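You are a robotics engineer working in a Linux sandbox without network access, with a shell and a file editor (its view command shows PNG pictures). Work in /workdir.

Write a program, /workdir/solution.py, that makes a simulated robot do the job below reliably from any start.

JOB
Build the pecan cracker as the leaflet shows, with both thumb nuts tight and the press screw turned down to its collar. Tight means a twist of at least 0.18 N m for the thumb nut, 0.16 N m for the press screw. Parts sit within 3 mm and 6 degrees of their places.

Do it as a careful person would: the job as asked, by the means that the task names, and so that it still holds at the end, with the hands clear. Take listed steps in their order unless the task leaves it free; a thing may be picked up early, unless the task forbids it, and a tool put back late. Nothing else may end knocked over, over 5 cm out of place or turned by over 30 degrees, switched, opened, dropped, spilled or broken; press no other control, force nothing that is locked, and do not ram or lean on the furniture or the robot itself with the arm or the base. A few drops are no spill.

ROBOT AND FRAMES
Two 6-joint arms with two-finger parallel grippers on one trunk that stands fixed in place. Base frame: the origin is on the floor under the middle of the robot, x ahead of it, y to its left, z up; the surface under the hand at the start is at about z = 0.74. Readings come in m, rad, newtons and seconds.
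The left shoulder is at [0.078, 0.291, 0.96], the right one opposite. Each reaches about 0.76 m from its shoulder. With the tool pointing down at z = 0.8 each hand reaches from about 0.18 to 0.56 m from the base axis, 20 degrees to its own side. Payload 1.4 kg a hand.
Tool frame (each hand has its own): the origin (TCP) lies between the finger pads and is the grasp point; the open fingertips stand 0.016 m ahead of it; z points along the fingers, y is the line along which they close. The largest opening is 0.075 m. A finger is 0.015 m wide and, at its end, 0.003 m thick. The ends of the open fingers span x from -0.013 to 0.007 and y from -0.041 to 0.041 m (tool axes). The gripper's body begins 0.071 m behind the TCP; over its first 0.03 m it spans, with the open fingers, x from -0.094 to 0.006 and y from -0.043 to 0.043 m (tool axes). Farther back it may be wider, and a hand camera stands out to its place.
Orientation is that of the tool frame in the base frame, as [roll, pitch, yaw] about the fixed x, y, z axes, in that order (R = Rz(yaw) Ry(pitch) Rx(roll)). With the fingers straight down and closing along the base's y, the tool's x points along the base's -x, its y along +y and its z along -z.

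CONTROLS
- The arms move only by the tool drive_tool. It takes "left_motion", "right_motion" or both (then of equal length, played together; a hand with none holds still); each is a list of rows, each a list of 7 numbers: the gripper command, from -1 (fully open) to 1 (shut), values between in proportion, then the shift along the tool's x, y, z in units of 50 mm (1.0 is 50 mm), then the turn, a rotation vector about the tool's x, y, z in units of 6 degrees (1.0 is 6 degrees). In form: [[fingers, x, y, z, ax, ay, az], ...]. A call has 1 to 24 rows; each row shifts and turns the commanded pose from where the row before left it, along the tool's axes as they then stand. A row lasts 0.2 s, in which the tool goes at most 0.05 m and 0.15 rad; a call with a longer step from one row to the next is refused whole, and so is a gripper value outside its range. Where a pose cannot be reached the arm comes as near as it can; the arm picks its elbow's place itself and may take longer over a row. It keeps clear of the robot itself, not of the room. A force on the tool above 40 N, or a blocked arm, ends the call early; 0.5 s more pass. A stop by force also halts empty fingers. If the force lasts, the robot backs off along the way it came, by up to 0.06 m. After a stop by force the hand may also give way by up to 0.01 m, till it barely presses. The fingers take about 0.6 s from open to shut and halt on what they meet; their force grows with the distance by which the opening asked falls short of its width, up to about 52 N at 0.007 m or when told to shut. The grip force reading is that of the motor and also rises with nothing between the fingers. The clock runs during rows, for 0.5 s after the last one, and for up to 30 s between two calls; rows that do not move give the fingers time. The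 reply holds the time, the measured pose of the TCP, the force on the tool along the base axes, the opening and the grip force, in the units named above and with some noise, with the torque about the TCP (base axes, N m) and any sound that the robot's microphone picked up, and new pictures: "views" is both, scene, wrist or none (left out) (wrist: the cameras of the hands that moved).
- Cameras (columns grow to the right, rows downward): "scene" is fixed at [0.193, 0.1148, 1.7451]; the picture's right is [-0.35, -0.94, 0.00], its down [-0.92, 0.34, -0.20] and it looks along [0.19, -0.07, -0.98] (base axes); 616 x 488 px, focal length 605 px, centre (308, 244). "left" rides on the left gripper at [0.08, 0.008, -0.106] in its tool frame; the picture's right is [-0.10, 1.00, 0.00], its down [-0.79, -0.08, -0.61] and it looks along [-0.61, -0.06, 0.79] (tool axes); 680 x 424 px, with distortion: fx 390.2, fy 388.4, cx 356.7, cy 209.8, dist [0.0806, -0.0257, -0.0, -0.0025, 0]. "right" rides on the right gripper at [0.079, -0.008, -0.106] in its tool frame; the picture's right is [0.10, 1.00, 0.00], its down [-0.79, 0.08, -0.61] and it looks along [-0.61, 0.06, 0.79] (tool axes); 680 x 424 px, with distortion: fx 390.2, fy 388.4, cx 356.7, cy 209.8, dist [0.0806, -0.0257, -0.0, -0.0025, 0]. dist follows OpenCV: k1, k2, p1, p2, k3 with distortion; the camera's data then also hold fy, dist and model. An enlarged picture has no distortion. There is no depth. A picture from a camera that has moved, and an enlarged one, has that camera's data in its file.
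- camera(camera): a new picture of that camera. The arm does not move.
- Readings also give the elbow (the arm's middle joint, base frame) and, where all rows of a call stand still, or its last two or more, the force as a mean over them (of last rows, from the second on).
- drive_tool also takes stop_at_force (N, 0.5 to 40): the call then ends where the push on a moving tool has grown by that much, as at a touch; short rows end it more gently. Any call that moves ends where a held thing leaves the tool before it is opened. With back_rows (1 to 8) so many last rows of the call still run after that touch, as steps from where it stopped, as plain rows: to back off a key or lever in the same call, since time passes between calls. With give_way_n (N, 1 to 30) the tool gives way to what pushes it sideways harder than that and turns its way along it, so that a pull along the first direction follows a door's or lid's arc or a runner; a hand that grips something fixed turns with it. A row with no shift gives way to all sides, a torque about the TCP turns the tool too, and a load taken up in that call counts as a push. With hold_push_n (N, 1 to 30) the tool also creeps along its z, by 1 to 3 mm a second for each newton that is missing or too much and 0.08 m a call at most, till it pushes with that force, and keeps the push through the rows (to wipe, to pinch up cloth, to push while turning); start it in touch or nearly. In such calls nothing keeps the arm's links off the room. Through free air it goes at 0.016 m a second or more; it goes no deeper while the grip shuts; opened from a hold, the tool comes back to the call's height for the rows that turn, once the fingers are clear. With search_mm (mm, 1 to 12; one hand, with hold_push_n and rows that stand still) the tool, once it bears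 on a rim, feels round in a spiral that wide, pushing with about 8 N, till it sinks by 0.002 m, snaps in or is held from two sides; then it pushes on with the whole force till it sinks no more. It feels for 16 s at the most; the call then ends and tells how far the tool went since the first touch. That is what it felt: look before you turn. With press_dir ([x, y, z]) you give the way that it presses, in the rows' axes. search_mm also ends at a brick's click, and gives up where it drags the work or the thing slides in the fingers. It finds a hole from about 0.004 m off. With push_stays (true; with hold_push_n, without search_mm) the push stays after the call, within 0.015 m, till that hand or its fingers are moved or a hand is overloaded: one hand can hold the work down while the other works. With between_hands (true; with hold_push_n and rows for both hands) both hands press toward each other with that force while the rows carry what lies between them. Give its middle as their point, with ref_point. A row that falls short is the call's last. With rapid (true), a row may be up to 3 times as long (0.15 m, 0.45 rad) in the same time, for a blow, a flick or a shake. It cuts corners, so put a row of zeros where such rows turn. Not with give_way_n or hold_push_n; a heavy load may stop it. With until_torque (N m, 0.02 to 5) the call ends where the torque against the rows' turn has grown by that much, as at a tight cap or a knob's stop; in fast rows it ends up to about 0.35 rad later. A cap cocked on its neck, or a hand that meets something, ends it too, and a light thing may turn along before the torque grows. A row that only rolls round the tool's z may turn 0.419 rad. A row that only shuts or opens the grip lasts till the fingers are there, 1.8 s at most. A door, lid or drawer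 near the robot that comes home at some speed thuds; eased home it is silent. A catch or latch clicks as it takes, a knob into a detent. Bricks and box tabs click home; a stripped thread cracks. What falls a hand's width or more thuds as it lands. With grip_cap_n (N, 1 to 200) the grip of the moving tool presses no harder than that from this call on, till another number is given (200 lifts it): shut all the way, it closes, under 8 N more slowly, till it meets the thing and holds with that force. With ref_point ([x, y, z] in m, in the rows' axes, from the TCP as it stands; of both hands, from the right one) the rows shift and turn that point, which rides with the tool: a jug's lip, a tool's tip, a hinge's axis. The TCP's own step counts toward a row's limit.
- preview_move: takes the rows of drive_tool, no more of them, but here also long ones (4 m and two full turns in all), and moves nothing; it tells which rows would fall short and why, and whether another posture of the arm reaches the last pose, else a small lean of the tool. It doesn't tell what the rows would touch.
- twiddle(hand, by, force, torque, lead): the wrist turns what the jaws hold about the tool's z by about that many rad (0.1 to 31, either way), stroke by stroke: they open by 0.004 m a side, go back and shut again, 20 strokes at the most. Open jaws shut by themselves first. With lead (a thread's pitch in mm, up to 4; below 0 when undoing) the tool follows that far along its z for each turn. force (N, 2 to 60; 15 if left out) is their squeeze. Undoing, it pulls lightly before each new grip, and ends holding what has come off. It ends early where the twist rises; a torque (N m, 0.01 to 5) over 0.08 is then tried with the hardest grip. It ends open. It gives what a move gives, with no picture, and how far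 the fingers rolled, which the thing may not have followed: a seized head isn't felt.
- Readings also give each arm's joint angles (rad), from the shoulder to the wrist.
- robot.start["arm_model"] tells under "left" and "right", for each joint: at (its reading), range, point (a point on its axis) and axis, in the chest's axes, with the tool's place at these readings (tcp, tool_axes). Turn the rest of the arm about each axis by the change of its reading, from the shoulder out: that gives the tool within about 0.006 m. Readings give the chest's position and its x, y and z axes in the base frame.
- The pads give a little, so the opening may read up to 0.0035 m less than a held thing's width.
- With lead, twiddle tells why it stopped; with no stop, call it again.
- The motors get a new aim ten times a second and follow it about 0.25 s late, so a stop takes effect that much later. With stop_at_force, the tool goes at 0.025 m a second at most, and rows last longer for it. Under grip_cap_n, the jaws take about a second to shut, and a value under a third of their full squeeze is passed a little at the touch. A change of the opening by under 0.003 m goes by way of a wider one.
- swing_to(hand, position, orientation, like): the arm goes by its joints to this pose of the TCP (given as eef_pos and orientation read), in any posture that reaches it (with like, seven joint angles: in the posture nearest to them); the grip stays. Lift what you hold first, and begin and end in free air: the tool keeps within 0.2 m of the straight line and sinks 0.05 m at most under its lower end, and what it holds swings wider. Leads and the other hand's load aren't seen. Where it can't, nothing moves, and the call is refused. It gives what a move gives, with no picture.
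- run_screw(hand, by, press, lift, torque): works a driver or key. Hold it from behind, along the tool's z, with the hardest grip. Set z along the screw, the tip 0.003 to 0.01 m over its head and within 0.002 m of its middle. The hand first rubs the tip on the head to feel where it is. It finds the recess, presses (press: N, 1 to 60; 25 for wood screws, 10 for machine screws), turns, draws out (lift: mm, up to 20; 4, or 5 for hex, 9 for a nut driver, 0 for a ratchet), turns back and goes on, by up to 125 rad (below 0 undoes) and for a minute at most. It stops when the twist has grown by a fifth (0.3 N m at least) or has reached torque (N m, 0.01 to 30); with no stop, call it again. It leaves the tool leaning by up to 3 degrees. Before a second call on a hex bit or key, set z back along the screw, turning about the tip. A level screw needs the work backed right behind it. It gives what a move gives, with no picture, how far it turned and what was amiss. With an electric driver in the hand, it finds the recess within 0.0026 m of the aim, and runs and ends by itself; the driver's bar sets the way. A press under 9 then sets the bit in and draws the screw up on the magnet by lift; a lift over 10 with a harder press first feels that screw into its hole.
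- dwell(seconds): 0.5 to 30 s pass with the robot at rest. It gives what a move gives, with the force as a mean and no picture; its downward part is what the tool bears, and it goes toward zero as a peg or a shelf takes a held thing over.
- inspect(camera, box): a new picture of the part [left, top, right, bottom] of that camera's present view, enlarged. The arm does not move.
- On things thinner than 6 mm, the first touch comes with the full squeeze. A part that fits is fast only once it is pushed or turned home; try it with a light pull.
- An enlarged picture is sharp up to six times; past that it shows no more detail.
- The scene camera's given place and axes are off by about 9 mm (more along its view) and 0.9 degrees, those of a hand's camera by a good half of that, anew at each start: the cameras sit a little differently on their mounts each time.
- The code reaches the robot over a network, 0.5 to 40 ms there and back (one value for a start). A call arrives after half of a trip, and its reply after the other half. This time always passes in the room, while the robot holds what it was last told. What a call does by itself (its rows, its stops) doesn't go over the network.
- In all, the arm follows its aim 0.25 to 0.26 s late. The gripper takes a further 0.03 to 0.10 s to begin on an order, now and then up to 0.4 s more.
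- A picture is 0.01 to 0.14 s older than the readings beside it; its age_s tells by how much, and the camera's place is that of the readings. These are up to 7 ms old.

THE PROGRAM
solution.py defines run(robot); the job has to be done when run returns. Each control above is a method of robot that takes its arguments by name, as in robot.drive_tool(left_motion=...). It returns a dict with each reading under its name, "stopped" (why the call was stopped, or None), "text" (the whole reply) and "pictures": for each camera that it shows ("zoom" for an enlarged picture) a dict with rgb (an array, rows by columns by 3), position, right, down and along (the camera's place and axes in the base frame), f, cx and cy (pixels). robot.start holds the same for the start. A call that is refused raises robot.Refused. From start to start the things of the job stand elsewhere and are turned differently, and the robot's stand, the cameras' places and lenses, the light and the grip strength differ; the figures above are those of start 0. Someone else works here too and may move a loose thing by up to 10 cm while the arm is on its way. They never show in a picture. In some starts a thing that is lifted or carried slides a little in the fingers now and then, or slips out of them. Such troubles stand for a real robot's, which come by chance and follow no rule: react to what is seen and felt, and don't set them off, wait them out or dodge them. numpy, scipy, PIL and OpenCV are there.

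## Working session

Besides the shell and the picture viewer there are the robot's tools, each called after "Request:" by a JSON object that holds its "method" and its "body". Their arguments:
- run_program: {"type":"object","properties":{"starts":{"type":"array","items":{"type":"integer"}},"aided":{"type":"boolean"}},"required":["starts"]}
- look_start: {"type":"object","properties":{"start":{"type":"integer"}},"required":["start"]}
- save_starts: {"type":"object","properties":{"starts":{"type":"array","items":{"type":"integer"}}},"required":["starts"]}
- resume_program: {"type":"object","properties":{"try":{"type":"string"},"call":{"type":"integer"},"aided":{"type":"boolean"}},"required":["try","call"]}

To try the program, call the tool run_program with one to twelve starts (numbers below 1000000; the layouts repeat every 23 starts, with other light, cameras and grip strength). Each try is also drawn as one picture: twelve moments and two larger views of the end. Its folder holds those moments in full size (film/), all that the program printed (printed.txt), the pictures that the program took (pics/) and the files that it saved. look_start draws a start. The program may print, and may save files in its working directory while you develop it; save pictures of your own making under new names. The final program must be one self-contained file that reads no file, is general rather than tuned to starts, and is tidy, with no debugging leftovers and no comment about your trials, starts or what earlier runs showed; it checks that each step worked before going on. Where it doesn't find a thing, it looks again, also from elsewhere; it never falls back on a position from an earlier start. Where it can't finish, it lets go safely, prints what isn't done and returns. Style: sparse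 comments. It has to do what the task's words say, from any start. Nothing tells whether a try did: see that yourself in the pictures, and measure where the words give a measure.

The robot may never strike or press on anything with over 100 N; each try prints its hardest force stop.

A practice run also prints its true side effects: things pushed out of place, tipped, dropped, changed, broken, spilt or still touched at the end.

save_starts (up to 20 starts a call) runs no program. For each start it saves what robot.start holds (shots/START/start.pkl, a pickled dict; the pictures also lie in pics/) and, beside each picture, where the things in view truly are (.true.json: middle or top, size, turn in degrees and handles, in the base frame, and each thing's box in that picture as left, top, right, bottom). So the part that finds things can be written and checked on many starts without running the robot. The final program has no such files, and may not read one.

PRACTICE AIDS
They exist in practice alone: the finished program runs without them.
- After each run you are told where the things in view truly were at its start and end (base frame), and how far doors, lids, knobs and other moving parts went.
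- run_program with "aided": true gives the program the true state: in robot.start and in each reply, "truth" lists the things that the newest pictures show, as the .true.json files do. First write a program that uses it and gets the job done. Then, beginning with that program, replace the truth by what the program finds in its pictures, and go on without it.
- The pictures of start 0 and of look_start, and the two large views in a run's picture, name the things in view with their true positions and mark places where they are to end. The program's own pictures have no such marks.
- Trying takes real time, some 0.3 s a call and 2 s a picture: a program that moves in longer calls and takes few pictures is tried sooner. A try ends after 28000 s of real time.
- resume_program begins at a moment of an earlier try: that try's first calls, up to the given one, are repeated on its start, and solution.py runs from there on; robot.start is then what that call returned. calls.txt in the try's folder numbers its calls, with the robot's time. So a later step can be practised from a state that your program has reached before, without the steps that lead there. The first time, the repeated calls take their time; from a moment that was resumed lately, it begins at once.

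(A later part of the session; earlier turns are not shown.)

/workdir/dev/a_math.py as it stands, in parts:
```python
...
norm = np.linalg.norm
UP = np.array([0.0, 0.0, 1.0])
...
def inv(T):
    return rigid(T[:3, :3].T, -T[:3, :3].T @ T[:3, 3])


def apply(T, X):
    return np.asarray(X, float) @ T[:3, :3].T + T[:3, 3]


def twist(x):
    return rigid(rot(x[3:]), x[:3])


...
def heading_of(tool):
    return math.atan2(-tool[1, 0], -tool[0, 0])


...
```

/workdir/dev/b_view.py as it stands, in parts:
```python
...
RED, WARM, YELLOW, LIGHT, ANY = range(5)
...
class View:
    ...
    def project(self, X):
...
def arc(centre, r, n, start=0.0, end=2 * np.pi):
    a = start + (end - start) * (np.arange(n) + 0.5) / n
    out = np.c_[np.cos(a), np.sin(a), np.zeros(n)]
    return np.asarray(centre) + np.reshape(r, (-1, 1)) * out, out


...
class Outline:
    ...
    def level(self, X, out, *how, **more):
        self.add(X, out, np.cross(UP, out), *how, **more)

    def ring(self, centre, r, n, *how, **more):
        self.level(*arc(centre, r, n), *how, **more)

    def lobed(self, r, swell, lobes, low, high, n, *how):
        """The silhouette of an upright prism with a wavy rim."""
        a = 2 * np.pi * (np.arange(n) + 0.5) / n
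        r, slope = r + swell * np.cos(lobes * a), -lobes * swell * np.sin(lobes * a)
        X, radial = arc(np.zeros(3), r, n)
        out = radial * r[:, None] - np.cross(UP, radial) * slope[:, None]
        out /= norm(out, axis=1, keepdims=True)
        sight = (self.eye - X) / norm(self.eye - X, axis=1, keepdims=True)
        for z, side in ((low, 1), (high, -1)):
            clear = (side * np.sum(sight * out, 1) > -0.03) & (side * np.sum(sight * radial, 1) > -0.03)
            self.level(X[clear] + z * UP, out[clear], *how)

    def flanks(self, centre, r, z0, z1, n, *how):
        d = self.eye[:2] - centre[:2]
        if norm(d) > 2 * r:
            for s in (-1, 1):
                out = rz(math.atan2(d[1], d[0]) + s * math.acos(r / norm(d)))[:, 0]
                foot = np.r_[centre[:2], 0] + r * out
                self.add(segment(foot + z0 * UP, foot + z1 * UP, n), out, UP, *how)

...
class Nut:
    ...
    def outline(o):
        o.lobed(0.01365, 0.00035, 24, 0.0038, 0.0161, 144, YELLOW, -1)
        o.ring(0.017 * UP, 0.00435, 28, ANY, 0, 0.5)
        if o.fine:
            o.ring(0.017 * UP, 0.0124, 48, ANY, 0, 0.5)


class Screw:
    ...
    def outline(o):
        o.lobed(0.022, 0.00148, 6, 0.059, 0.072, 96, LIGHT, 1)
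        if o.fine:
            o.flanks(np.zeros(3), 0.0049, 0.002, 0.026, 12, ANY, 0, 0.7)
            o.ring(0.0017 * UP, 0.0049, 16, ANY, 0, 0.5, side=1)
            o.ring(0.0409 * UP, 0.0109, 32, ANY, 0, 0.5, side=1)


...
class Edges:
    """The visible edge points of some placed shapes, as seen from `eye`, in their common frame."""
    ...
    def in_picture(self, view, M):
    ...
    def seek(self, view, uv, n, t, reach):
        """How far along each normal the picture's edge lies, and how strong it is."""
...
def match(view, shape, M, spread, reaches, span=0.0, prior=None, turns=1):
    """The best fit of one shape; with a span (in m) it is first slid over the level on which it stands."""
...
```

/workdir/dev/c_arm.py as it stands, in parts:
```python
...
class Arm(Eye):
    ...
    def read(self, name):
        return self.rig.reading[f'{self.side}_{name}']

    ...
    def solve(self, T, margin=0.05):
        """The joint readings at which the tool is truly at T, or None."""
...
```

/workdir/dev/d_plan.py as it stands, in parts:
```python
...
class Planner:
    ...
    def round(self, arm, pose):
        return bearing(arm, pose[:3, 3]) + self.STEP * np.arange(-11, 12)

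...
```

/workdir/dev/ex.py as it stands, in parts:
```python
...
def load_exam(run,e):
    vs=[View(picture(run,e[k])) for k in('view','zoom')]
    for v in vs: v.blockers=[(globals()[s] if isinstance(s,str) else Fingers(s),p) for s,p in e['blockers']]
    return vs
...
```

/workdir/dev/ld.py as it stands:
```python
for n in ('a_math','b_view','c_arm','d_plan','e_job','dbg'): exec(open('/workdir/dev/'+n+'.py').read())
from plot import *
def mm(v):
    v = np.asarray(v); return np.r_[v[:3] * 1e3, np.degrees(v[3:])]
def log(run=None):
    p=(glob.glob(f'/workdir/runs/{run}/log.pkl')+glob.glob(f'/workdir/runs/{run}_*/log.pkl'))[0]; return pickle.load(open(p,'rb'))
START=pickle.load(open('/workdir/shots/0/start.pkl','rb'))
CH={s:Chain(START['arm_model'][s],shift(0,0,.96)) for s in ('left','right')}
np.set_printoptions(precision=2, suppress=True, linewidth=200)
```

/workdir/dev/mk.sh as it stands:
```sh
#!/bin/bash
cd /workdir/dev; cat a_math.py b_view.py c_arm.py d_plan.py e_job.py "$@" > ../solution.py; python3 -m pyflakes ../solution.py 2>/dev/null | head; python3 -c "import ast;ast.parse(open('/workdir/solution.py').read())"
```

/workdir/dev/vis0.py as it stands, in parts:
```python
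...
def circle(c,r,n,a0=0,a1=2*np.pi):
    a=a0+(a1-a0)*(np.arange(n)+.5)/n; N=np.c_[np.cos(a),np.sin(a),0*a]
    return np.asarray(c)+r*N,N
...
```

View /tmp/m1.png

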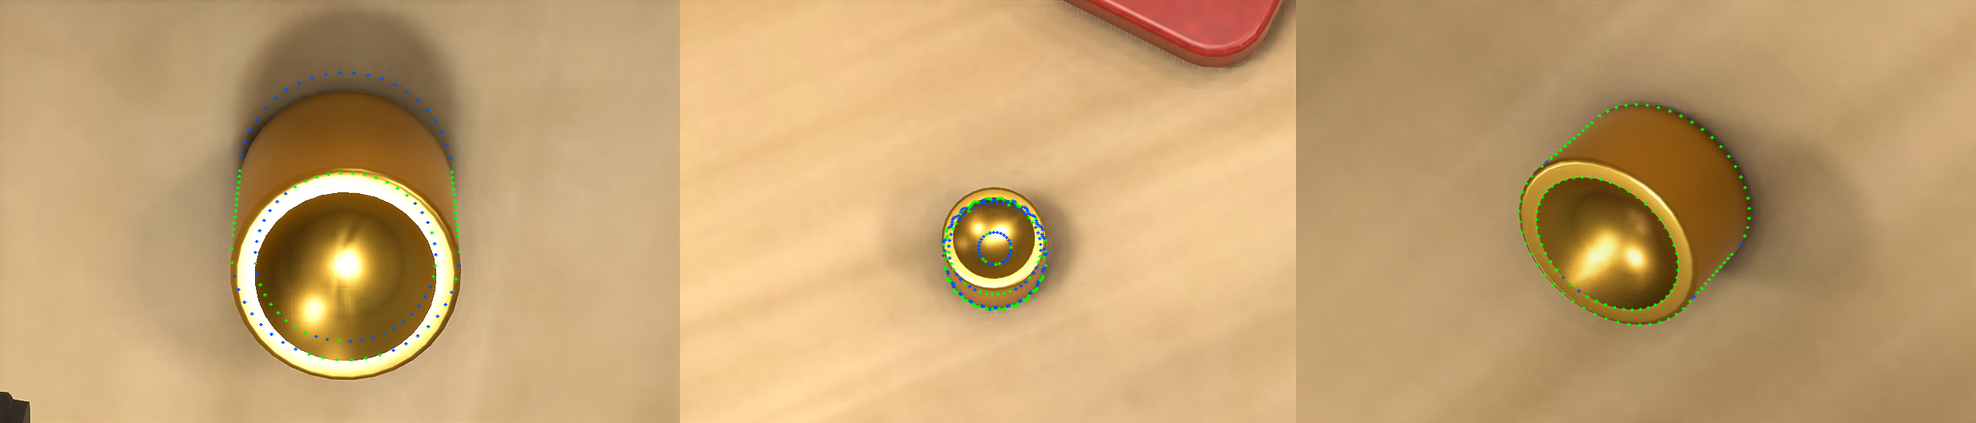

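View /tmp/m2.png

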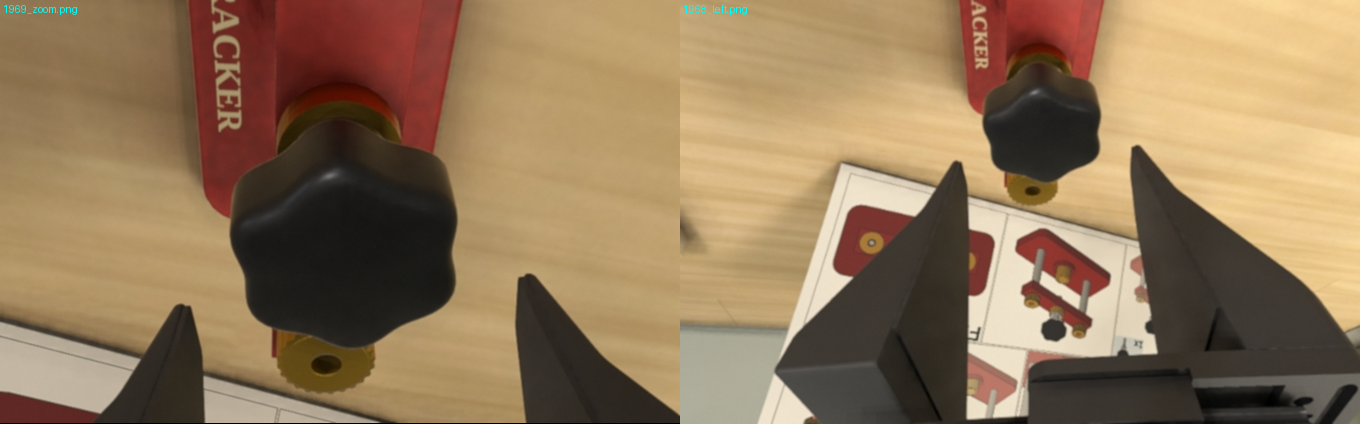

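```bash
cd /workdir/dev; cat > t34.py <<'E'
exec(open('/workdir/dev/ld.py').read())
import sys
L=log(sys.argv[1])['log']; side=sys.argv[2]; name=sys.argv[3]
for i in range(int(sys.argv[4])-1,int(sys.argv[5])):
    e=L[i]; a=e['arms'][side]; r=e['r']; T=a['pose']
    t=[(t['centre'],t['tilt']) for t in r.get('truth',[]) if t['name']==name]
    print(i+1,e['name'],len(e['kw'].get(side+'_motion',[])),r['clock'],T[:3,3]*1e3,'h%.0f'%np.degrees(heading_of(T)),'tilt%.0f'%np.degrees(np.arccos(-T[2,2])),r[side+'_gripper_width'],r[side+'_contact_force'],t,r.get('stopped'))
E
python3 t34.py 024_start3 right 'press screw' 1648 1668;  cd ../runs; grep -vE "^ *[0-9]+ +(settle|shut|STOPPED|pull|trace|inspect)" 024_start7/trace.txt | grep -vE "exam left Nut:[0-9./]+ Nut|exam right Nut:[0-9./]+ Nut|sight .* True" | cut -c1-200 | sed -n 20,160p
```

```text
1648 inspect 0 2286.0 [419.69 -64.78 895.48] h112 tilt14 0.0403 [-0.2, -0.2, -3.7] [([0.217, -0.194, 0.777], 0)] None
1649 drive_tool 4 2289.7 [417.96 -61.19 907.75] h112 tilt14 0.0403 [-0.8, -1.5, -2.4] [([0.217, -0.194, 0.777], 0)] None
1650 drive_tool 20 2294.3 [ 198.11 -207.83  909.37] h30 tilt1 0.0403 [3.1, 3.0, 1.4] [([0.217, -0.194, 0.777], 0)] None
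1651 drive_tool 3 2295.5 [ 199.   -207.32  904.59] h30 tilt1 0.0403 [-0.3, -2.5, 0.5] [([0.217, -0.194, 0.777], 0)] None
1652 camera 0 2295.5 [ 199.   -207.32  904.59] h30 tilt1 0.0403 [-0.3, -2.5, 0.5] [([0.217, -0.194, 0.777], 0)] None
1653 inspect 0 2295.5 [ 199.   -207.32  904.59] h30 tilt1 0.0403 [-0.3, -2.5, 0.5] [([0.217, -0.194, 0.777], 0)] None
1654 inspect 0 2295.5 [ 199.   -207.32  904.59] h30 tilt1 0.0403 [-0.3, -2.5, 0.5] [([0.217, -0.194, 0.777], 0)] None
1655 preview_move 16 2295.5 [ 199.   -207.32  904.59] h30 tilt1 0.0403 [-0.3, -2.5, 0.5] [([0.217, -0.194, 0.777], 0)] None
1656 preview_move 24 2295.5 [ 199.   -207.32  904.59] h30 tilt1 0.0403 [-0.3, -2.5, 0.5] [([0.217, -0.194, 0.777], 0)] None
1657 drive_tool 2 2298.8 [ 199.56 -206.59  904.45] h30 tilt0 0.0665 [-0.2, -2.0, 0.5] [([0.217, -0.194, 0.777], 0)] None
1658 drive_tool 15 2302.3 [ 215.25 -195.84  908.78] h-30 tilt7 0.0665 [1.9, 2.6, 1.3] [([0.217, -0.194, 0.777], 0)] None
1659 drive_tool 7 2304.3 [ 211.18 -197.7   846.34] h-30 tilt6 0.0665 [-0.2, 0.9, 2.4] [([0.217, -0.194, 0.777], 0)] None
1660 drive_tool 6 2306.0 [ 209.95 -198.65  814.75] h-30 tilt6 0.0665 [-0.5, 1.5, 1.8] [([0.248, -0.207, 0.756], 73)] None
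1661 drive_tool 6 2307.8 [ 217.22 -195.59  814.44] h-31 tilt7 0.0665 [0.4, -0.3, -0.2] [([0.247, -0.208, 0.756], 72)] None
1662 drive_tool 4 2309.5 [ 217.24 -195.57  814.42] h-31 tilt7 0.0 [0.6, 0.4, 0.3] [([0.247, -0.208, 0.756], 72)] None
1663 swing_to 0 2310.2 [ 217.26 -195.54  814.48] h-31 tilt7 0.0 [1.2, -0.6, -0.8] [([0.247, -0.208, 0.756], 72)] None
1664 drive_tool 2 2311.4 [ 217.24 -195.56  814.47] h-31 tilt7 0.0398 [1.7, 0.8, -1.0] [([0.247, -0.208, 0.756], 72)] None
1665 drive_tool 10 2313.9 [ 218.25 -195.09  911.1 ] h-31 tilt8 0.0398 [-0.6, -1.5, -2.6] [([0.247, -0.208, 0.756], 72)] None
1666 drive_tool 22 2318.9 [ 220.85 -468.52  956.88] h-46 tilt1 0.0398 [-1.4, 4.3, -2.0] [([0.247, -0.208, 0.756], 72)] None
1667 camera 0 2318.9 [ 220.85 -468.52  956.88] h-46 tilt1 0.0398 [-1.4, 4.3, -2.0] [([0.247, -0.208, 0.756], 72)] None
1668 inspect 0 2318.9 [ 220.85 -468.52  956.88] h-46 tilt1 0.0398 [-1.4, 4.3, -2.0] [([0.247, -0.208, 0.756], 72)] None
  33    exam left Bridge:0.98/164 Bridge:0.98/168 OK [476.43 361.93 738.97] d [16.14  6.42 -1.35 -0.11 -0.04 -0.42] | cracker bridge err [-9.58  5.95 -1.03] tilt 0 yaw -0.4
  35   survey left .
  35   fingers True 8 2.0 [-5.57 -0.32 -5.23 -0.4  -0.07 -0.11] [ 0.14 -0.31  0.79  1.91  2.05 -0.91]
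  35  calibrate right
  45   survey right .
  46    exam right Cup:0.05/120 Nut:0.03/207 Cup:0.00/120 Nut:0.00/207 NO [300.73 236.13 740.13] d [12.09  3.71  0.    0.   -0.   -0.  ] | anvil cup err [ -20.27 -130.87    0.13] tilt 0 yaw -0.0
  47    exam right Cup:0.90/120 Nut:0.44/206 Cup:0.92/120 Nut:0.35/208 OK [314.55 376.9  737.92] d [ 1.    0.21 -2.21 -0.1   0.06 -0.  ] | anvil cup err [-6.44  9.92 -2.08] tilt 0 yaw -0.0
  50   survey right .
  52   survey right .
  54   survey right .
  56   survey right .
  57    exam right Cup:0.00/120 Nut:0.00/206 Cup:0.00/120 Nut:0.00/176 NO [239.01 214.01 739.45] d [-6.98 14.08  0.    0.    0.    0.  ] | anvil cup err [ -81.99 -152.99   -0.55] tilt 0 yaw -0.0
  58    exam right Cup:0.07/120 Nut:0.07/205 Cup:0.03/120 Nut:0.03/204 NO [202.96 574.23 739.1 ] d [ 6.82 19.38 -0.34  0.   -0.    8.78] | anvil cup err [-118.04  207.23   -5.4 ] tilt 0 yaw 6.8
  58   fingers True 8 1.1 [  1.86  -4.41 -13.93   0.18  -0.13   0.14] [ 1.57 -0.07  0.42 -1.59  2.    0.31]
  58  KEPT 58
  58  fetch Cup 0
  58   confirm left Cup[314.55 376.9  740.13] 0.991
  58    overlook left . 0.991 Cup[314.55 376.9  740.13]
  64    exam left Cup:0.91/120 Nut:0.60/209 Cup:0.99/120 Nut:0.50/210 OK [314.16 377.7  737.15] d [-0.39  0.8  -2.98  0.35  0.16 -0.  ] | anvil cup err [-6.8  10.62 -2.85] tilt 0 yaw -0.0
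  64    survey left .
  65     exam left Cup:0.01/120 Nut:0.01/206 Cup:0.00/120 Nut:0.00/207 NO [312.82 503.79 739.59] d [-2.17 -5.37  0.   -0.    0.   -0.  ] | anvil cup err [ -8.18 136.79  -0.41] tilt 0 yaw -0.0
  67   plan Grip(5.6 left p21 take57 put-43 sw0)
  67   pick Cup[314.16 377.7  740.13] Grip(5.6 left p21 take57 put-43 sw0)
  72    exam left Cup:0.92/120 Cup:1.00/120 OK [312.69 376.12 739.14] d [-1.47 -1.58 -1.    0.21  0.12 -0.  ] | anvil cup err [-8.28  9.07 -0.86] tilt 0 yaw -0.0
  75    exam left Cup:0.89/120 Cup:0.97/120 OK [312.83 376.71 739.61] d [ 0.14  0.59 -0.53  0.27  0.02 -0.  ] | anvil cup err [-8.16  9.65 -0.39] tilt 0 yaw 0.0
  82  KEPT 82
  82  insert Grip(5.6 left p21 take57 put-43 sw0) 0
  82   overlook left . -0.755
  88   exam left Cup:0.95/94 Cup:0.94/94 OK [417.46 163.18 882.42] d [ 0.44  0.13 -0.4   0.72  0.02 -0.19] | anvil cup err [-3.25  6.88 -2.44] tilt 20 yaw 0.0
  94   exam left Cup:0.37/94 Cup:0.39/94 NO [423.09 144.15 771.53] d [-0.18  0.11  0.09 -0.37 -0.04  0.  ] | anvil cup err [-2.85  6.15 -0.47] tilt 0 yaw 0.0
  95   exam left Cup:0.39/94 Cup:0.45/94 NO [422.78 144.39 771.77] d [-0.49  0.34  0.34 -0.45 -0.06  0.  ] | anvil cup err [-3.16  6.4   0.77] tilt 0 yaw 0.0
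 100   sink [-0.61 -0.63 23.02 -0.26  0.47] h-43 lag [-0.03  0.97 -0.21 -0.11 -0.01 -0.06] F [-0.9, 0.6, 1.5] T [0.03, 0.02, 0.01] w 26.6/51.4
 101   let_go left Cup
 106   exam left Cup:0.97/29 Cup:0.93/29 NO [425.92 143.72 757.27] d [ 0.12  0.08 -0.88  0.16  0.31 -0.  ] | anvil cup err [-3.01  7.68 -0.73] tilt 0 yaw -0.0
 107   exam left Cup:0.00/0 Cup:0.00/0 NO [416.96 146.53 758.56] d [-8.83  2.9   0.41 -0.44  0.6  -0.  ] | anvil cup err [-11.9   10.63   0.56] tilt 0 yaw -0.0
 107   TROUBLE the anvil cup is not seen in its place
 107 recover
 110 mount Cup 0
 112   exam left Cup:0.81/63 Cup:1.00/71 OK [426.72 143.15 756.18] d [ 0.93 -0.49 -1.97  0.26  0.66 -0.  ] | anvil cup err [-2.13  7.09 -1.82] tilt 0 yaw 0.0
 112 mount Bridge 0
 112  KEPT 112
 112  fetch Bridge 0
 112   confirm left Bridge[476.43 361.93 740.32] -1.249
 112    overlook left . -1.249 Bridge[476.43 361.93 740.32]
 116    exam left Bridge:0.98/220 Bridge:1.00/220 OK [477.15 367.64 738.59] d [ 0.73  5.71 -1.73  0.11  0.02  1.17] | cracker bridge err [-8.84 11.61 -1.41] tilt 0 yaw 0.7
 116    survey left .
 117     exam left Bridge:0.24/209 Bridge:0.20/210 NO [364.88 192.81 739.94] d [ -0.57 -15.33  -0.2    0.     0.    -3.4 ] | anvil cup err [-64.12  56.81 -19.06] tilt 0 yaw 80.1
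 119   plan Grip(1.8 left p14 take-71 put53 sw0)
 119   pick Bridge[477.15 367.64 740.32] Grip(1.8 left p14 take-71 put53 sw0)
 124    exam left Bridge:0.98/219 Bridge:0.98/219 OK [477.26 366.59 739.1 ] d [ 0.1  -1.04 -1.22  0.19  0.1  -0.1 ] | cracker bridge err [-8.72 10.56 -0.9 ] tilt 0 yaw 0.6
 127    exam left Bridge:0.99/212 Bridge:0.97/212 OK [476.8  365.73 738.59] d [-0.45 -0.86 -1.72  0.16  0.12 -0.03] | cracker bridge err [-9.17  9.7  -1.41] tilt 0 yaw 0.6
 133     TROUBLE the left arm did not get there: stopped in row 8 (left hand): the held thing left the tool; the commanded pose is now the measured one
 133 recover
 136 mount Bridge 0
 136  KEPT 136
 136  fetch Bridge 0
 138   survey scene
 140    exam scene Bridge:0.86/227 Bridge:0.98/227 OK [473.06 364.55 734.67] d [ 3.3   5.37 -5.48 -0.2   0.08  0.02] | cracker bridge err [-5.92  9.59 -5.33] tilt 0 yaw 0.5
 141    exam scene Cup:0.26/120 Nut:0.15/214 Cup:0.17/120 Nut:0.07/216 NO [206.97  85.38 740.17] d [ -8.52 -10.16   0.02  -0.     0.02  -0.  ] | anvil cup err [-222.02  -50.62  -17.83] tilt 0 yaw -0.0
 141   confirm left Bridge[473.06 364.55 740.15] -1.242
 141    overlook left . -1.242 Bridge[473.06 364.55 740.15]
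 146    exam left Bridge:0.98/220 Bridge:1.00/220 OK [470.57 365.84 739.  ] d [-2.5   1.29 -1.15  0.12  0.04  0.1 ] | cracker bridge err [-8.43 10.82 -1.  ] tilt 0 yaw 0.6
 146    survey left .
 147     exam left Bridge:0.20/230 Bridge:0.19/230 NO [359.35 185.14 739.66] d [ -8.23 -17.38  -0.49  -0.     0.     0.42] | anvil cup err [-69.65  49.14 -19.34] tilt 0 yaw -87.6
 149   plan Grip(1.8 left p14 take89 put34 sw0)
 149   pick Bridge[470.57 365.84 740.15] Grip(1.8 left p14 take89 put34 sw0)
 155    exam left Bridge:0.96/217 Bridge:0.95/218 OK [469.76 366.33 738.82] d [-0.8   0.49 -1.33  0.01  0.12  0.02] | cracker bridge err [-9.21 11.33 -1.18] tilt 0 yaw 0.7
 158    exam left Bridge:0.94/210 Bridge:0.91/210 OK [470.05 366.71 738.8 ] d [ 0.29  0.38 -1.35  0.05  0.06  0.08] | cracker bridge err [-8.94 11.7  -1.2 ] tilt 0 yaw 0.7
 164  KEPT 164
 164  insert Grip(1.8 left p14 take89 put34 sw0) 0
 164   overlook left . 0.587
 170   exam left Bridge:0.93/199 Bridge:0.93/199 OK [405.58 142.6  873.36] d [ 0.23 -0.32 -2.52  0.1  -0.3   0.58] | cracker bridge err [-4.03  8.04  0.03] tilt 13 yaw 1.2
 177   exam left Bridge:0.97/199 Bridge:0.95/199 OK [425.42 145.51 861.01] d [ 0.02  0.07 -0.02  0.01 -0.02  0.08] | cracker bridge err [-3.53  8.49 -0.99] tilt 1 yaw 1.2
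 181   sink [ -0.54   0.09 112.06  -0.54   0.78] h32 lag [-0.02  0.83 -0.21 -0.05 -0.1  -0.07] F [-2.2, 0.4, -0.9] T [0.02, 0.01, 0.01] w 27.8/51.8
 185   feel_way_in [ 0.43  0.23 90.68 -0.12  0.38] h32 lag [-0.02 -0.32 -0.05 -0.24  0.02 -0.04] F [0.6, 0.0, -0.2] T [-0.06, -0.11, 0.0] w 27.8/52.1
 185   let_go left Bridge
 190   exam left Bridge:0.93/182 Bridge:0.94/185 OK [427.28 143.57 830.33] d [ 1.32 -0.24 -0.3  -0.41  0.4   0.13] | cracker bridge err [-2.64  8.65 -0.67] tilt 0 yaw 1.3
 190 mount Nut -0.060
 190  KEPT 190
 190  fetch Nut -0.060
 190   confirm left Nut[502.5  -10.88 740.2 ] -0.438
 190    overlook left . -0.438 Nut[502.5  -10.88 740.2 ]
 194    exam left Cup:0.42/120 Nut:0.91/207 Cup:0.33/120 Nut:0.93/207 OK [510.27  -8.39 741.06] d [ 7.77  2.49  0.86 -0.07  0.05  1.69] | thumb nut err [-1.73  8.62  1.56] tilt 0 yaw 3.0
 194    survey left .
 195     exam left Bridge:0.29/228 Bridge:0.20/228 NO [742.8  -92.29 741.15] d [13.02 -5.41  1.02  0.01  0.02  1.58] | whole pecan err [ 3.8  88.7  -0.85] tilt 91 yaw -19.6
 196     exam left Screw:0.91/134 Screw:0.74/134 OK [477.53 -91.34 744.12] d [-4.95  8.54  4.   -0.25  0.16 11.73] | press screw err [-1.39 10.83  4.62] tilt 0 yaw 1.7
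 198   plan Grip(4.9 left p21 take-34 put70 sw180)
 198   pick Nut[510.27  -8.39 740.2 ] Grip(4.9 left p21 take-34 put70 sw180)
 210  KEPT 210
 210  insert Grip(4.9 left p21 take-34 put70 sw180) -0.060
 210   overlook left . 1.226
 230   sink [-60.92  -0.03 113.61  -0.71  -0.87] h69 lag [ 0.05  1.08 -0.28  0.16  0.08  0.13] F [-3.8, 1.9, 1.4] T [-0.23, -0.31, 0.01] w 26.9/51.7
 231   start_thread left Nut[-60.    0.  113.5] T[380. 180. 876.] 3.142
 234   let_go left Nut
 237  KEPT 237
 237  tighten Nut[-60.    0.  113.5]
 238   plan Grip(3.3 left p14 take70 put70 sw180)
 723   let_go left Nut
 728 mount Nut 0.060
 728  KEPT 728
 728  fetch Nut 0.060
 728   confirm left Nut[353.69 -88.28 740.2 ] -1.098
 728    overlook left . -1.098 Nut[353.69 -88.28 740.2 ]
 734    exam left Cup:0.54/120 Nut:0.88/206 Cup:0.39/120 Nut:0.91/209 OK [362.47 -91.87 744.4 ] d [ 8.78 -3.59  4.2  -0.01  0.04  1.54] | thumb nut err [-0.53  4.13  4.9 ] tilt 0 yaw 3.4
 734    survey left .
 736   plan Grip(4.1 left p21 take-62 put64 sw180)
 736   pick Nut[362.47 -91.87 740.2 ] Grip(4.1 left p21 take-62 put64 sw180)
 749  KEPT 749
 749  insert Grip(4.1 left p21 take-62 put64 sw180) 0.060
 749   overlook left . 1.123
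 766   sink [ 59.26   0.9  114.38  -1.7    0.33] h66 lag [ 0.06  1.34 -0.25 -0.09 -0.26  0.03] F [0.2, -0.7, 1.5] T [0.05, 0.02, 0.0] w 26.6/52.2
 767   start_thread left Nut[ 60.    0.  113.5] T[468.  98. 872.] 3.142
 770   let_go left Nut
 773  KEPT 773
 773  tighten Nut[ 60.    0.  113.5]
 774   plan Grip(3.4 left p14 take64 put64 sw180)
1362   let_go left Nut
1367 mount Screw 0
1367  KEPT 1367
1367  fetch Screw 0
1367   confirm left Screw[477.53 -91.34 740.13] 5.441
1367    overlook left . 5.441 Screw[477.53 -91.34 740.13]
1373    exam left Screw:0.92/133 Screw:0.82/133 OK [477.25 -91.28 746.33] d [-0.27  0.06  6.2  -0.31  0.1   0.17] | press screw err [-1.69 10.93  6.83] tilt 0 yaw 1.9
1373    survey left .
1375   plan Grip(2.9 left p28 take312 put67 sw180)
1375   pick Screw[477.25 -91.28 740.13] Grip(2.9 left p28 take312 put67 sw180)
1380    exam left Screw:0.80/132 Screw:0.73/131 OK [476.59 -90.76 743.28] d [-0.66  0.52  3.15 -0.09  0.18 59.28] | press screw err [-2.34 11.35  3.78] tilt 0 yaw 1.2
1383    exam left Screw:0.86/136 Screw:0.51/134 NO [476.63 -90.36 744.02] d [ 0.04  0.4   3.89 -0.22  0.07  5.4 ] | press screw err [-2.33 11.79  4.52] tilt 0 yaw 6.6
1383    TROUBLE the press screw is not where it was
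1383 recover
1386 mount Screw 0
1386  KEPT 1386
1386  fetch Screw 0
1388   survey scene
1390    exam scene Cup:0.25/120 Nut:0.14/215 Cup:0.17/120 Nut:0.07/216 NO [207.2   91.06 740.39] d [-8.61 -3.37  0.05 -0.    0.03 -0.  ] | thumb nut err [-178.79  -85.94 -101.61] tilt 0 yaw -0.0
1391    exam scene Screw:0.98/94 Screw:0.98/94 OK [478.42 -91.97 744.41] d [-1.4  -0.52  4.08  0.    0.02 71.21] | press screw err [-0.57 10.04  4.91] tilt 0 yaw 1.2
1391   confirm left Screw[478.42 -91.97 740.34] 5.432
1391    overlook left . 5.432 Screw[478.42 -91.97 740.34]
1396    exam left Screw:0.92/132 Screw:0.78/134 OK [477.07 -90.98 744.66] d [-1.35  0.98  4.33 -0.25  0.13  0.46] | press screw err [-1.84 11.18  5.16] tilt 0 yaw 1.7
1396    survey left .
1398   plan Grip(2.9 left p28 take312 put67 sw180)
```

```bash
cd /workdir/runs; awk '$1>=1398' 024_start7/trace.txt | cut -c1-200 | head -70; cd ../dev; python3 t34.py 024_start7 left 'cracker bridge' 126 137;  python3 ex.py 024_start7 1383 94 106 && cp /tmp/m.png /tmp/m1.png
```

```text
1398   plan Grip(2.9 left p28 take312 put67 sw180)
1398   pick Screw[477.07 -90.98 740.34] Grip(2.9 left p28 take312 put67 sw180)
1403    exam left Screw:0.78/137 Screw:0.72/137 OK [476.72 -90.75 744.23] d [-0.35  0.23  3.89 -0.33  0.07  0.11] | press screw err [-2.23 11.47  4.73] tilt 0 yaw 1.8
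1406    exam left Screw:0.90/136 Screw:0.54/136 NO [476.76 -90.83 743.85] d [ 0.04 -0.07  3.52 -0.19  0.26 54.81] | press screw err [-2.15 11.36  4.35] tilt 0 yaw -3.4
1406    TROUBLE the press screw is not where it was
1406 recover
1409 mount Screw 0
1409  KEPT 1409
1409  fetch Screw 0
1411   survey scene
1413    exam scene Cup:0.24/120 Nut:0.15/215 Cup:0.17/120 Nut:0.08/214 NO [207.3   86.39 740.39] d [-8.91 -9.37  0.05 -0.    0.02 -0.  ] | thumb nut err [-178.7   -90.61 -101.61] tilt 0 yaw -0.0
1414    exam scene Screw:0.98/94 Screw:0.98/94 OK [478.41 -91.97 744.43] d [-1.22 -0.37  4.09  0.    0.02 71.21] | press screw err [-0.57 10.04  4.93] tilt 0 yaw 1.2
1414   confirm left Screw[478.41 -91.97 740.34] 5.432
1414    overlook left . 5.432 Screw[478.41 -91.97 740.34]
1419    exam left Screw:0.89/133 Screw:0.81/134 OK [477.14 -90.82 745.03] d [-1.28  1.15  4.69 -0.26  0.17  0.56] | press screw err [-1.75 11.35  5.53] tilt 0 yaw 1.8
1419    survey left .
1420     exam left Cup:0.09/120 Nut:0.00/205 Cup:0.02/120 Nut:0.00/205 NO [ 330.07 -293.56  740.3 ] d [ -7.94 -13.11  -0.04   0.    -0.     0.  ] | oak block err [-124.93 -103.56   -6.7 ] tilt 0 yaw -
1422   plan Grip(2.9 left p28 take312 put67 sw180)
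1422   pick Screw[477.14 -90.82 740.34] Grip(2.9 left p28 take312 put67 sw180)
1427    exam left Screw:0.85/136 Screw:0.74/137 OK [476.32 -91.16 743.44] d [-0.81 -0.34  3.1  -0.26  0.05 -0.37] | press screw err [-2.64 11.01  3.94] tilt 0 yaw 1.4
1430    exam left Screw:0.87/136 Screw:0.55/134 OK [476.16 -90.83 743.84] d [-0.17  0.34  3.5  -0.28  0.08  4.79] | press screw err [-2.8  11.36  4.34] tilt 0 yaw 6.2
1434    settle 1.1 [-0.23  0.06  0.37  0.13 -0.32  0.83]
1435    shut 200 0.0459 51.6
1436  KEPT 1436
1436  insert Grip(2.9 left p28 take312 put67 sw180) 0
1436   overlook left . 1.168
1441   sight left 0.97/89 True s4.5 [ 0.78  0.47  1.21 -0.01 -0.08  0.11] | cracker base err [-3.96  8.14  0.84] tilt 0 yaw 0.3
1443   exam left Screw:0.43/133 Screw:0.42/125 NO [388.93  86.08 888.63] d [-0.5  -0.43 -1.89  0.61  1.72  0.5 ] | press screw err [-5.22  2.94 -0.3 ] tilt 28 yaw 1.0
1444   exam left Screw:0.80/131 Screw:0.72/131 OK [392.24  92.7  891.03] d [ 2.8   6.2   0.5   1.53 -3.33 -5.02] | press screw err [-3.37  8.36  2.94] tilt 28 yaw -4.5
1448   sight left 0.00/0 False s4.5 [0. 0. 0. 0. 0. 0.] | cracker base err [-3.96  8.14  0.84] tilt 0 yaw 0.3
1448   TROUBLE the base is not seen
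1448 recover
1450 mount Screw 0
1450  KEPT 1450
1450  insert Grip(2.9 left p28 take312 put67 sw180) 0
1450   overlook left . 1.168
1453   sight left 0.93/92 True s1.3 [ 0.41 -0.34  0.49 -0.01 -0.04  0.11] | cracker base err [-3.98  8.14  0.84] tilt 0 yaw 0.3
1455   exam left Screw:0.81/129 Screw:0.75/131 OK [393.18  93.83 892.76] d [-0.04 -0.13  0.2  -0.06 -0.16 -0.39] | press screw err [-3.65  8.36  2.77] tilt 27 yaw -4.6
1458   sight left 0.00/0 False s1.3 [0. 0. 0. 0. 0. 0.] | cracker base err [-3.98  8.14  0.84] tilt 0 yaw 0.3
1458   TROUBLE the base is not seen
1458 recover
1462 END 1947.7 cpu 129.445202545
126 camera 0 182.5 [478.83 369.72 784.39] h-71 tilt14 0.0459 [-0.4, 0.0, 2.7] [([0.486, 0.356, 0.752], 0)] None
127 inspect 0 182.5 [478.83 369.72 784.39] h-71 tilt14 0.0459 [-0.4, 0.0, 2.7] [([0.486, 0.356, 0.752], 0)] None
128 drive_tool 6 184.4 [477.91 368.41 778.59] h-72 tilt14 0.0459 [-3.2, -0.2, 0.5] [([0.486, 0.356, 0.752], 0)] None
129 drive_tool 6 186.2 [476.85 368.2  777.44] h-72 tilt14 0.0459 [-4.3, -1.1, 1.6] [([0.486, 0.356, 0.752], 0)] None
130 drive_tool 6 187.9 [476.16 367.78 774.99] h-72 tilt14 0.0459 [0.2, 0.0, 0.4] [([0.486, 0.356, 0.752], 0)] None
131 drive_tool 4 189.4 [476.37 367.8  774.99] h-72 tilt14 0.0283 [0.0, 0.3, 1.8] [([0.485, 0.356, 0.752], 0)] None
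132 drive_tool 8 192.6 [475.64 367.89 801.39] h-72 tilt14 0.0001 [0.2, -0.9, -1.1] [([0.479, 0.355, 0.752], 0)] stopped in row 8 (left hand): the held thing left the tool; the commanded pose is now the measured one
133 swing_to 0 193.3 [475.72 367.9  801.3 ] h-72 tilt14 0.0001 [-0.9, -1.0, 0.5] [([0.479, 0.355, 0.752], 0)] None
134 swing_to 0 194.0 [475.72 367.9  801.3 ] h-72 tilt14 0.0001 [-0.1, 0.5, -0.4] [([0.479, 0.355, 0.752], 0)] None
135 drive_tool 2 195.3 [475.81 367.8  801.39] h-72 tilt14 0.04 [-1.0, -0.1, 0.2] [([0.479, 0.355, 0.752], 0)] None
136 drive_tool 11 198.1 [475.77 367.62 899.1 ] h-72 tilt14 0.04 [0.4, -0.2, -2.5] [([0.479, 0.355, 0.752], 0)] None
137 drive_tool 24 203.4 [221.46 469.78 960.47] h44 tilt0 0.04 [3.8, 3.2, 1.4] [([0.479, 0.355, 0.752], 0)] None
```

View /tmp/m1.png

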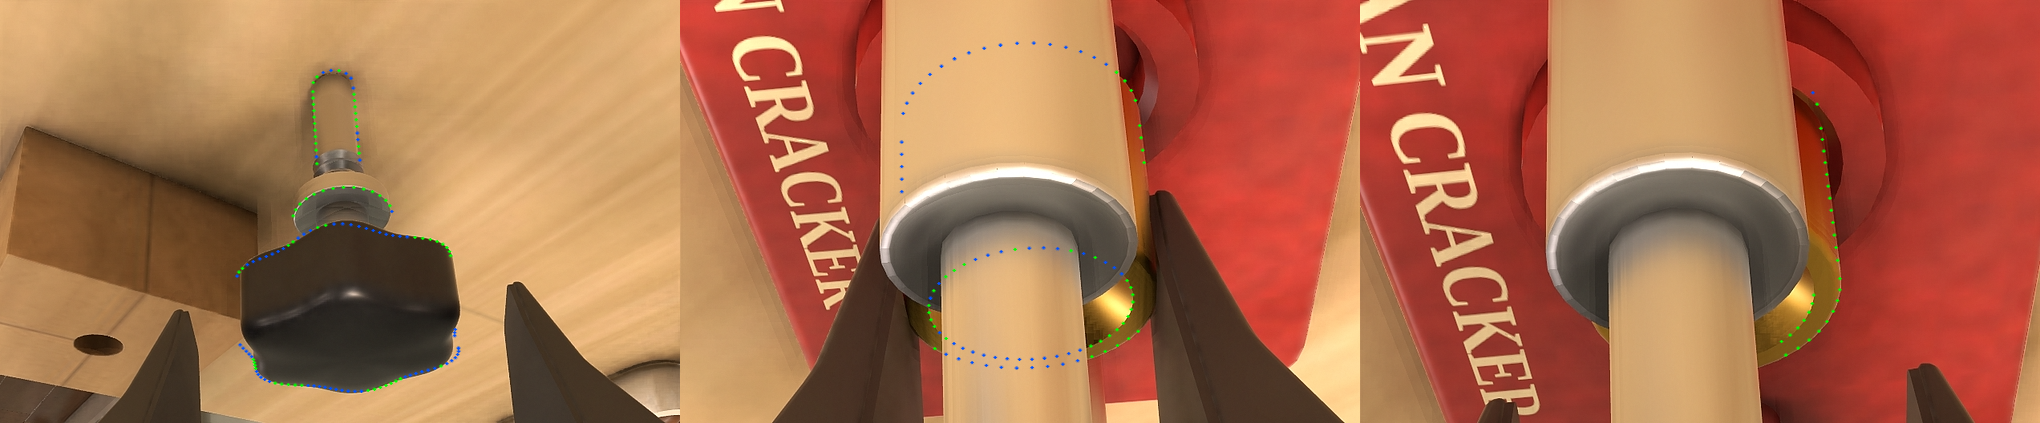

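```bash
cd /workdir/dev; cat dbg.py; cat > t35.py <<'E'
exec(open('/workdir/dev/ex.py').read().split("if __name__")[0])
ims=[]
for run,c in (('024_start7',1380),('024_start7',1455),('024_start2',1392),('024_start2',1410)):
    e=[e for e in log(run)['exam'] if e['zoom']==c][0]; v,z=load_exam(run,e); M=e['M'][-1]
    S=2; im=cv2.resize(np.clip((z.img/255)**0.6*255,0,255).astype(np.uint8)[...,::-1],None,fx=S,fy=S,interpolation=cv2.INTER_CUBIC)
    for zz,r,col in ((0.035,0.011,(0,0,255)),(0.041,0.011,(0,255,0)),(0,0.004,(255,0,0))):
        for u in z.project(apply(M,arc(zz*UP,r,40)[0])): cv2.circle(im,tuple(np.round((u+.5)*S-.5).astype(int)),1,col,-1)
    a=np.arange(96)*2*np.pi/96
    for zz,col in ((0.059,(0,255,255)),(0.072,(255,0,255))):
        r=0.022+0.00148*np.cos(6*a)
        for u in z.project(apply(M,np.c_[r*np.cos(a),r*np.sin(a),zz+0*a])): cv2.circle(im,tuple(np.round((u+.5)*S-.5).astype(int)),1,col,-1)
    ims.append(im[:,330:1030])
cv2.imwrite('/tmp/m.png',np.vstack([np.hstack(ims[:2]),np.hstack(ims[2:])]))
E
python3 t35.py
```

```text
import pickle, glob, time
np.set_printoptions(precision=4, suppress=True, linewidth=170)
def overlay(v,fit,scale=1,im=None):
    if im is None: im=cv2.resize(v.img.astype(np.uint8),None,fx=scale,fy=scale,interpolation=cv2.INTER_CUBIC)[...,::-1].copy()
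    if fit is None or not fit.seen: return im
    for u,ok,g in zip(fit.uv,fit.ok,fit.hit):
        if ok: cv2.circle(im,tuple(np.round(((u+.5)*scale-.5)*8).astype(int)),8,(0,255,0) if g else (255,80,0),-1,cv2.LINE_AA,3)
    return im
def load(*names):
    for n in names: exec(open('/workdir/dev/'+n+'.py').read(),globals())
```

View /tmp/m.png

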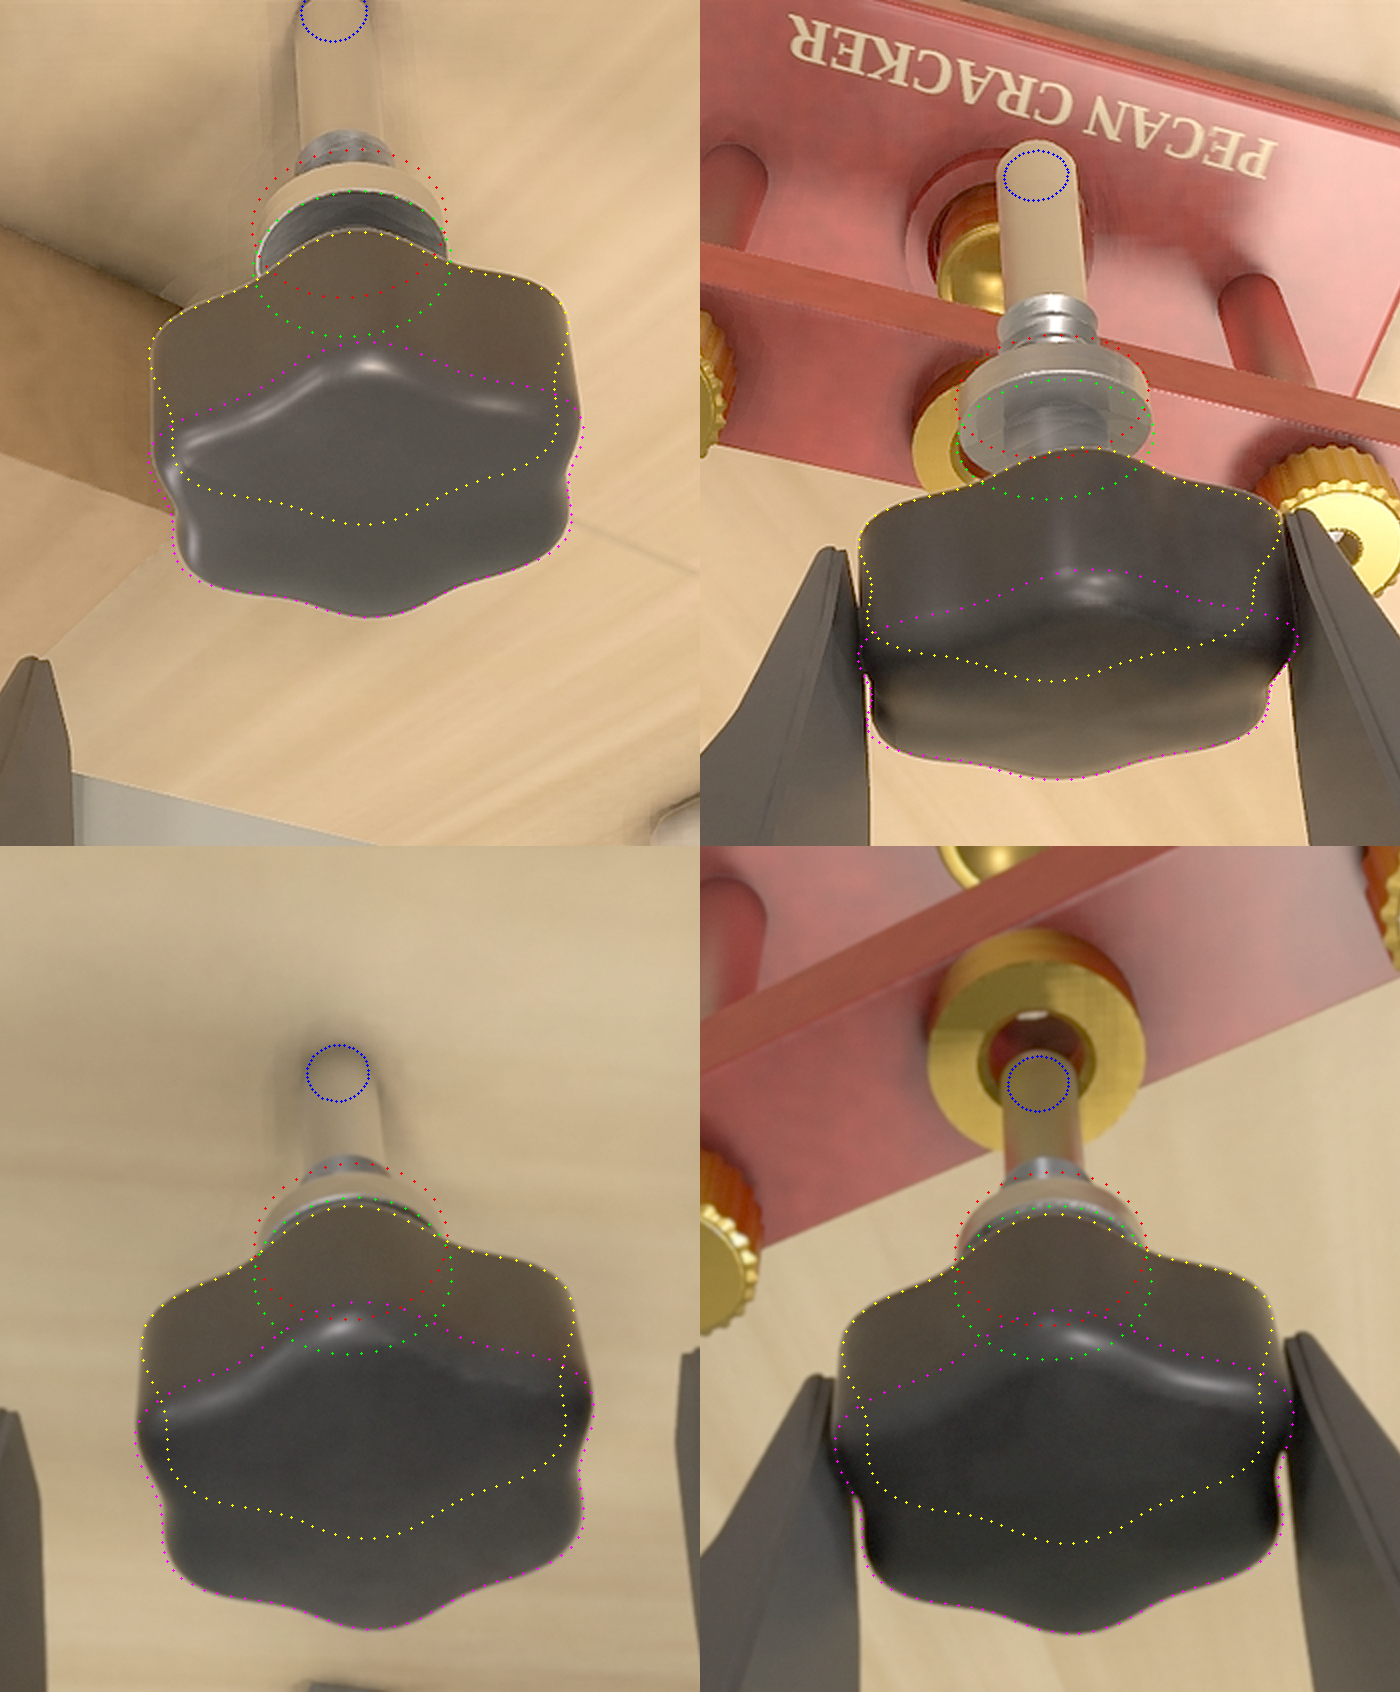

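```bash
cd /workdir/dev; cp b_view.py b_view_v1.py; python3 - <<'E'
s=open('b_view.py').read()
old=s[s.index("    def lobed("):s.index("    def flanks(")]
new='''    def lobed(self, r, swell, lobes, ends, n, *how):
        """The silhouette of an upright prism with a wavy rim; its two ends have a height and a rounding."""
        a = 2 * np.pi * (np.arange(n) + 0.5) / n
        r, slope = r + swell * np.cos(lobes * a), -lobes * swell * np.sin(lobes * a)
        X, radial = arc(np.zeros(3), r, n)
        out = radial * r[:, None] - np.cross(UP, radial) * slope[:, None]
        out /= norm(out, axis=1, keepdims=True)
        for (z, rounding), side in zip(ends, (1, -1)):
            sight = (self.eye - X - z * UP) / norm(self.eye - X - z * UP, axis=1, keepdims=True)
            facing = np.sum(sight * out, 1)
            clear = (side * facing > -0.03) & (side * np.sum(sight * radial, 1) > -0.03)
            tangent = np.arctan2(np.abs(facing), sight[:, 2])[:, None]
            rim = X + z * UP + rounding * (radial * (np.cos(tangent) - 1) + side * UP * (1 - np.sin(tangent)))
            self.level(rim[clear], out[clear], *how)

'''
s=s.replace(old,new)
s=s.replace("o.lobed(0.01365, 0.00035, 24, 0.0038, 0.0161, 144, YELLOW, -1)","o.lobed(0.01365, 0.00035, 24, [(0.0038, 0), (0.0161, 0)], 144, YELLOW, -1)")
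s=s.replace("o.lobed(0.022, 0.00148, 6, 0.059, 0.072, 96, LIGHT, 1)","o.lobed(0.022, 0.00148, 6, [(0.059, 0.001), (0.074, 0.003)], 96, LIGHT, 1)")
open('b_view.py','w').write(s)
E
cat > t36.py <<'E'
exec(open('/workdir/dev/ex.py').read().split("if __name__")[0])
from scipy.optimize import least_squares
data=[]
for run in ('024_start7','024_start2','024_start3'):
    es=[e for e in log(run)['exam'] if e['shapes']==['Screw'] and e['ok'] and e['side']!='scene']
    if run=='024_start2': es=es[:9]+es[9::6]
    for e in es: data.append((run,e,load_exam(run,e)[1]))
print(len(data))
P=np.array([22,1.48,59,1,74,3,4.9,1.7,10.9,40.9,36.5])
def outline(o):
    p=P/1e3
    o.lobed(p[0],p[1],6,[(p[2],p[3]),(p[4],p[5])],96,LIGHT,1)
    if o.fine:
        o.flanks(np.zeros(3),p[6],0.002,0.026,12,ANY,0,0.7)
        o.ring(p[7]*UP,p[6],16,ANY,0,0.5,side=1)
        o.ring(p[9]*UP,p[8],32,ANY,0,0.5,side=1)
        o.ring(p[10]*UP,p[8],32,ANY,0,0.5,side=1)
Screw.outline=staticmethod(outline)
Ms=[]
for run,e,z in data:
    t=e['truth']; Ms.append(e['M'][-1])
for it in range(6):
    H=np.zeros((len(P),len(P))); g=np.zeros(len(P)); sc=[]
    for k,(run,e,z) in enumerate(data):
        sp=np.array([.01,.01,.01,.01,.01,.2]); 
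        f=match(z,Screw,Ms[k],sp,(8,5,3,3),0,None,4 if it<2 else 1); M=Ms[k]=f.M; sc.append(f.score)
        near=[(s,inv(M)@p) for s,p in z.blockers]
        E=Edges([(Screw,np.eye(4))],inv(M)[:3,3],True,near); uv,n,t,ok=E.in_picture(z,M); off,st=E.seek(z,uv,n,t,4)
        w=ok*(st>.012)*E.weight/(1+(off/1.0)**2)**2
        cols=[]
        for j in range(len(P)):
            P[j]+=1e-3; E2=Edges([(Screw,np.eye(4))],inv(M)[:3,3],True,near); P[j]-=1e-3
            cols.append(np.sum((z.project(apply(M,E2.X))-uv)*n,1)/1e-3 if len(E2.X)==len(uv) else np.zeros(len(uv)))
        A=np.array(cols).T
        B=np.array([np.sum((z.project(apply(M@twist(1e-6*a),E.X))-uv)*n,1)/1e-6 for a in np.eye(6)]).T
        BB=B.T@(B*w[:,None])+np.diag(1/sp**2); AB=A.T@(B*w[:,None])
        H+=A.T@(A*w[:,None])-AB@np.linalg.solve(BB,AB.T); g+=A.T@(w*off)-AB@np.linalg.solve(BB,B.T@(w*off))
    H+=np.diag([1e4,1,1,1,1,1,1,1,1,1,1.])*3+np.diag([0,0,0,0,0,0,0,1e4,0,0,0])
    P=P+np.linalg.solve(H,g); print(P,np.mean(sc),np.min(sc))
E
python3 t36.py
```

```text
26
[22.    1.47 58.82  0.93 74.52  3.47  4.92  1.7  10.87 40.95 36.64] 0.8532995026154994 0.7315436241610739
[22.    1.47 58.48  0.9  74.43  3.6   4.92  1.7  10.84 40.71 36.46] 0.9147450615123502 0.8467153284671532
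[22.    1.47 58.16  0.98 74.3   3.7   4.92  1.7  10.83 40.5  36.29] 0.9204691966384128 0.8394160583941606
[22.    1.47 57.88  1.09 74.2   3.79  4.92  1.7  10.82 40.35 36.17] 0.9195634169409221 0.8345323741007195
[22.    1.47 57.69  1.19 74.14  3.87  4.92  1.7  10.81 40.25 36.08] 0.9160301498725949 0.8345323741007195
[22.    1.47 57.55  1.26 74.1   3.92  4.91  1.7  10.8  40.18 36.03] 0.9157378472015262 0.8345323741007195
```

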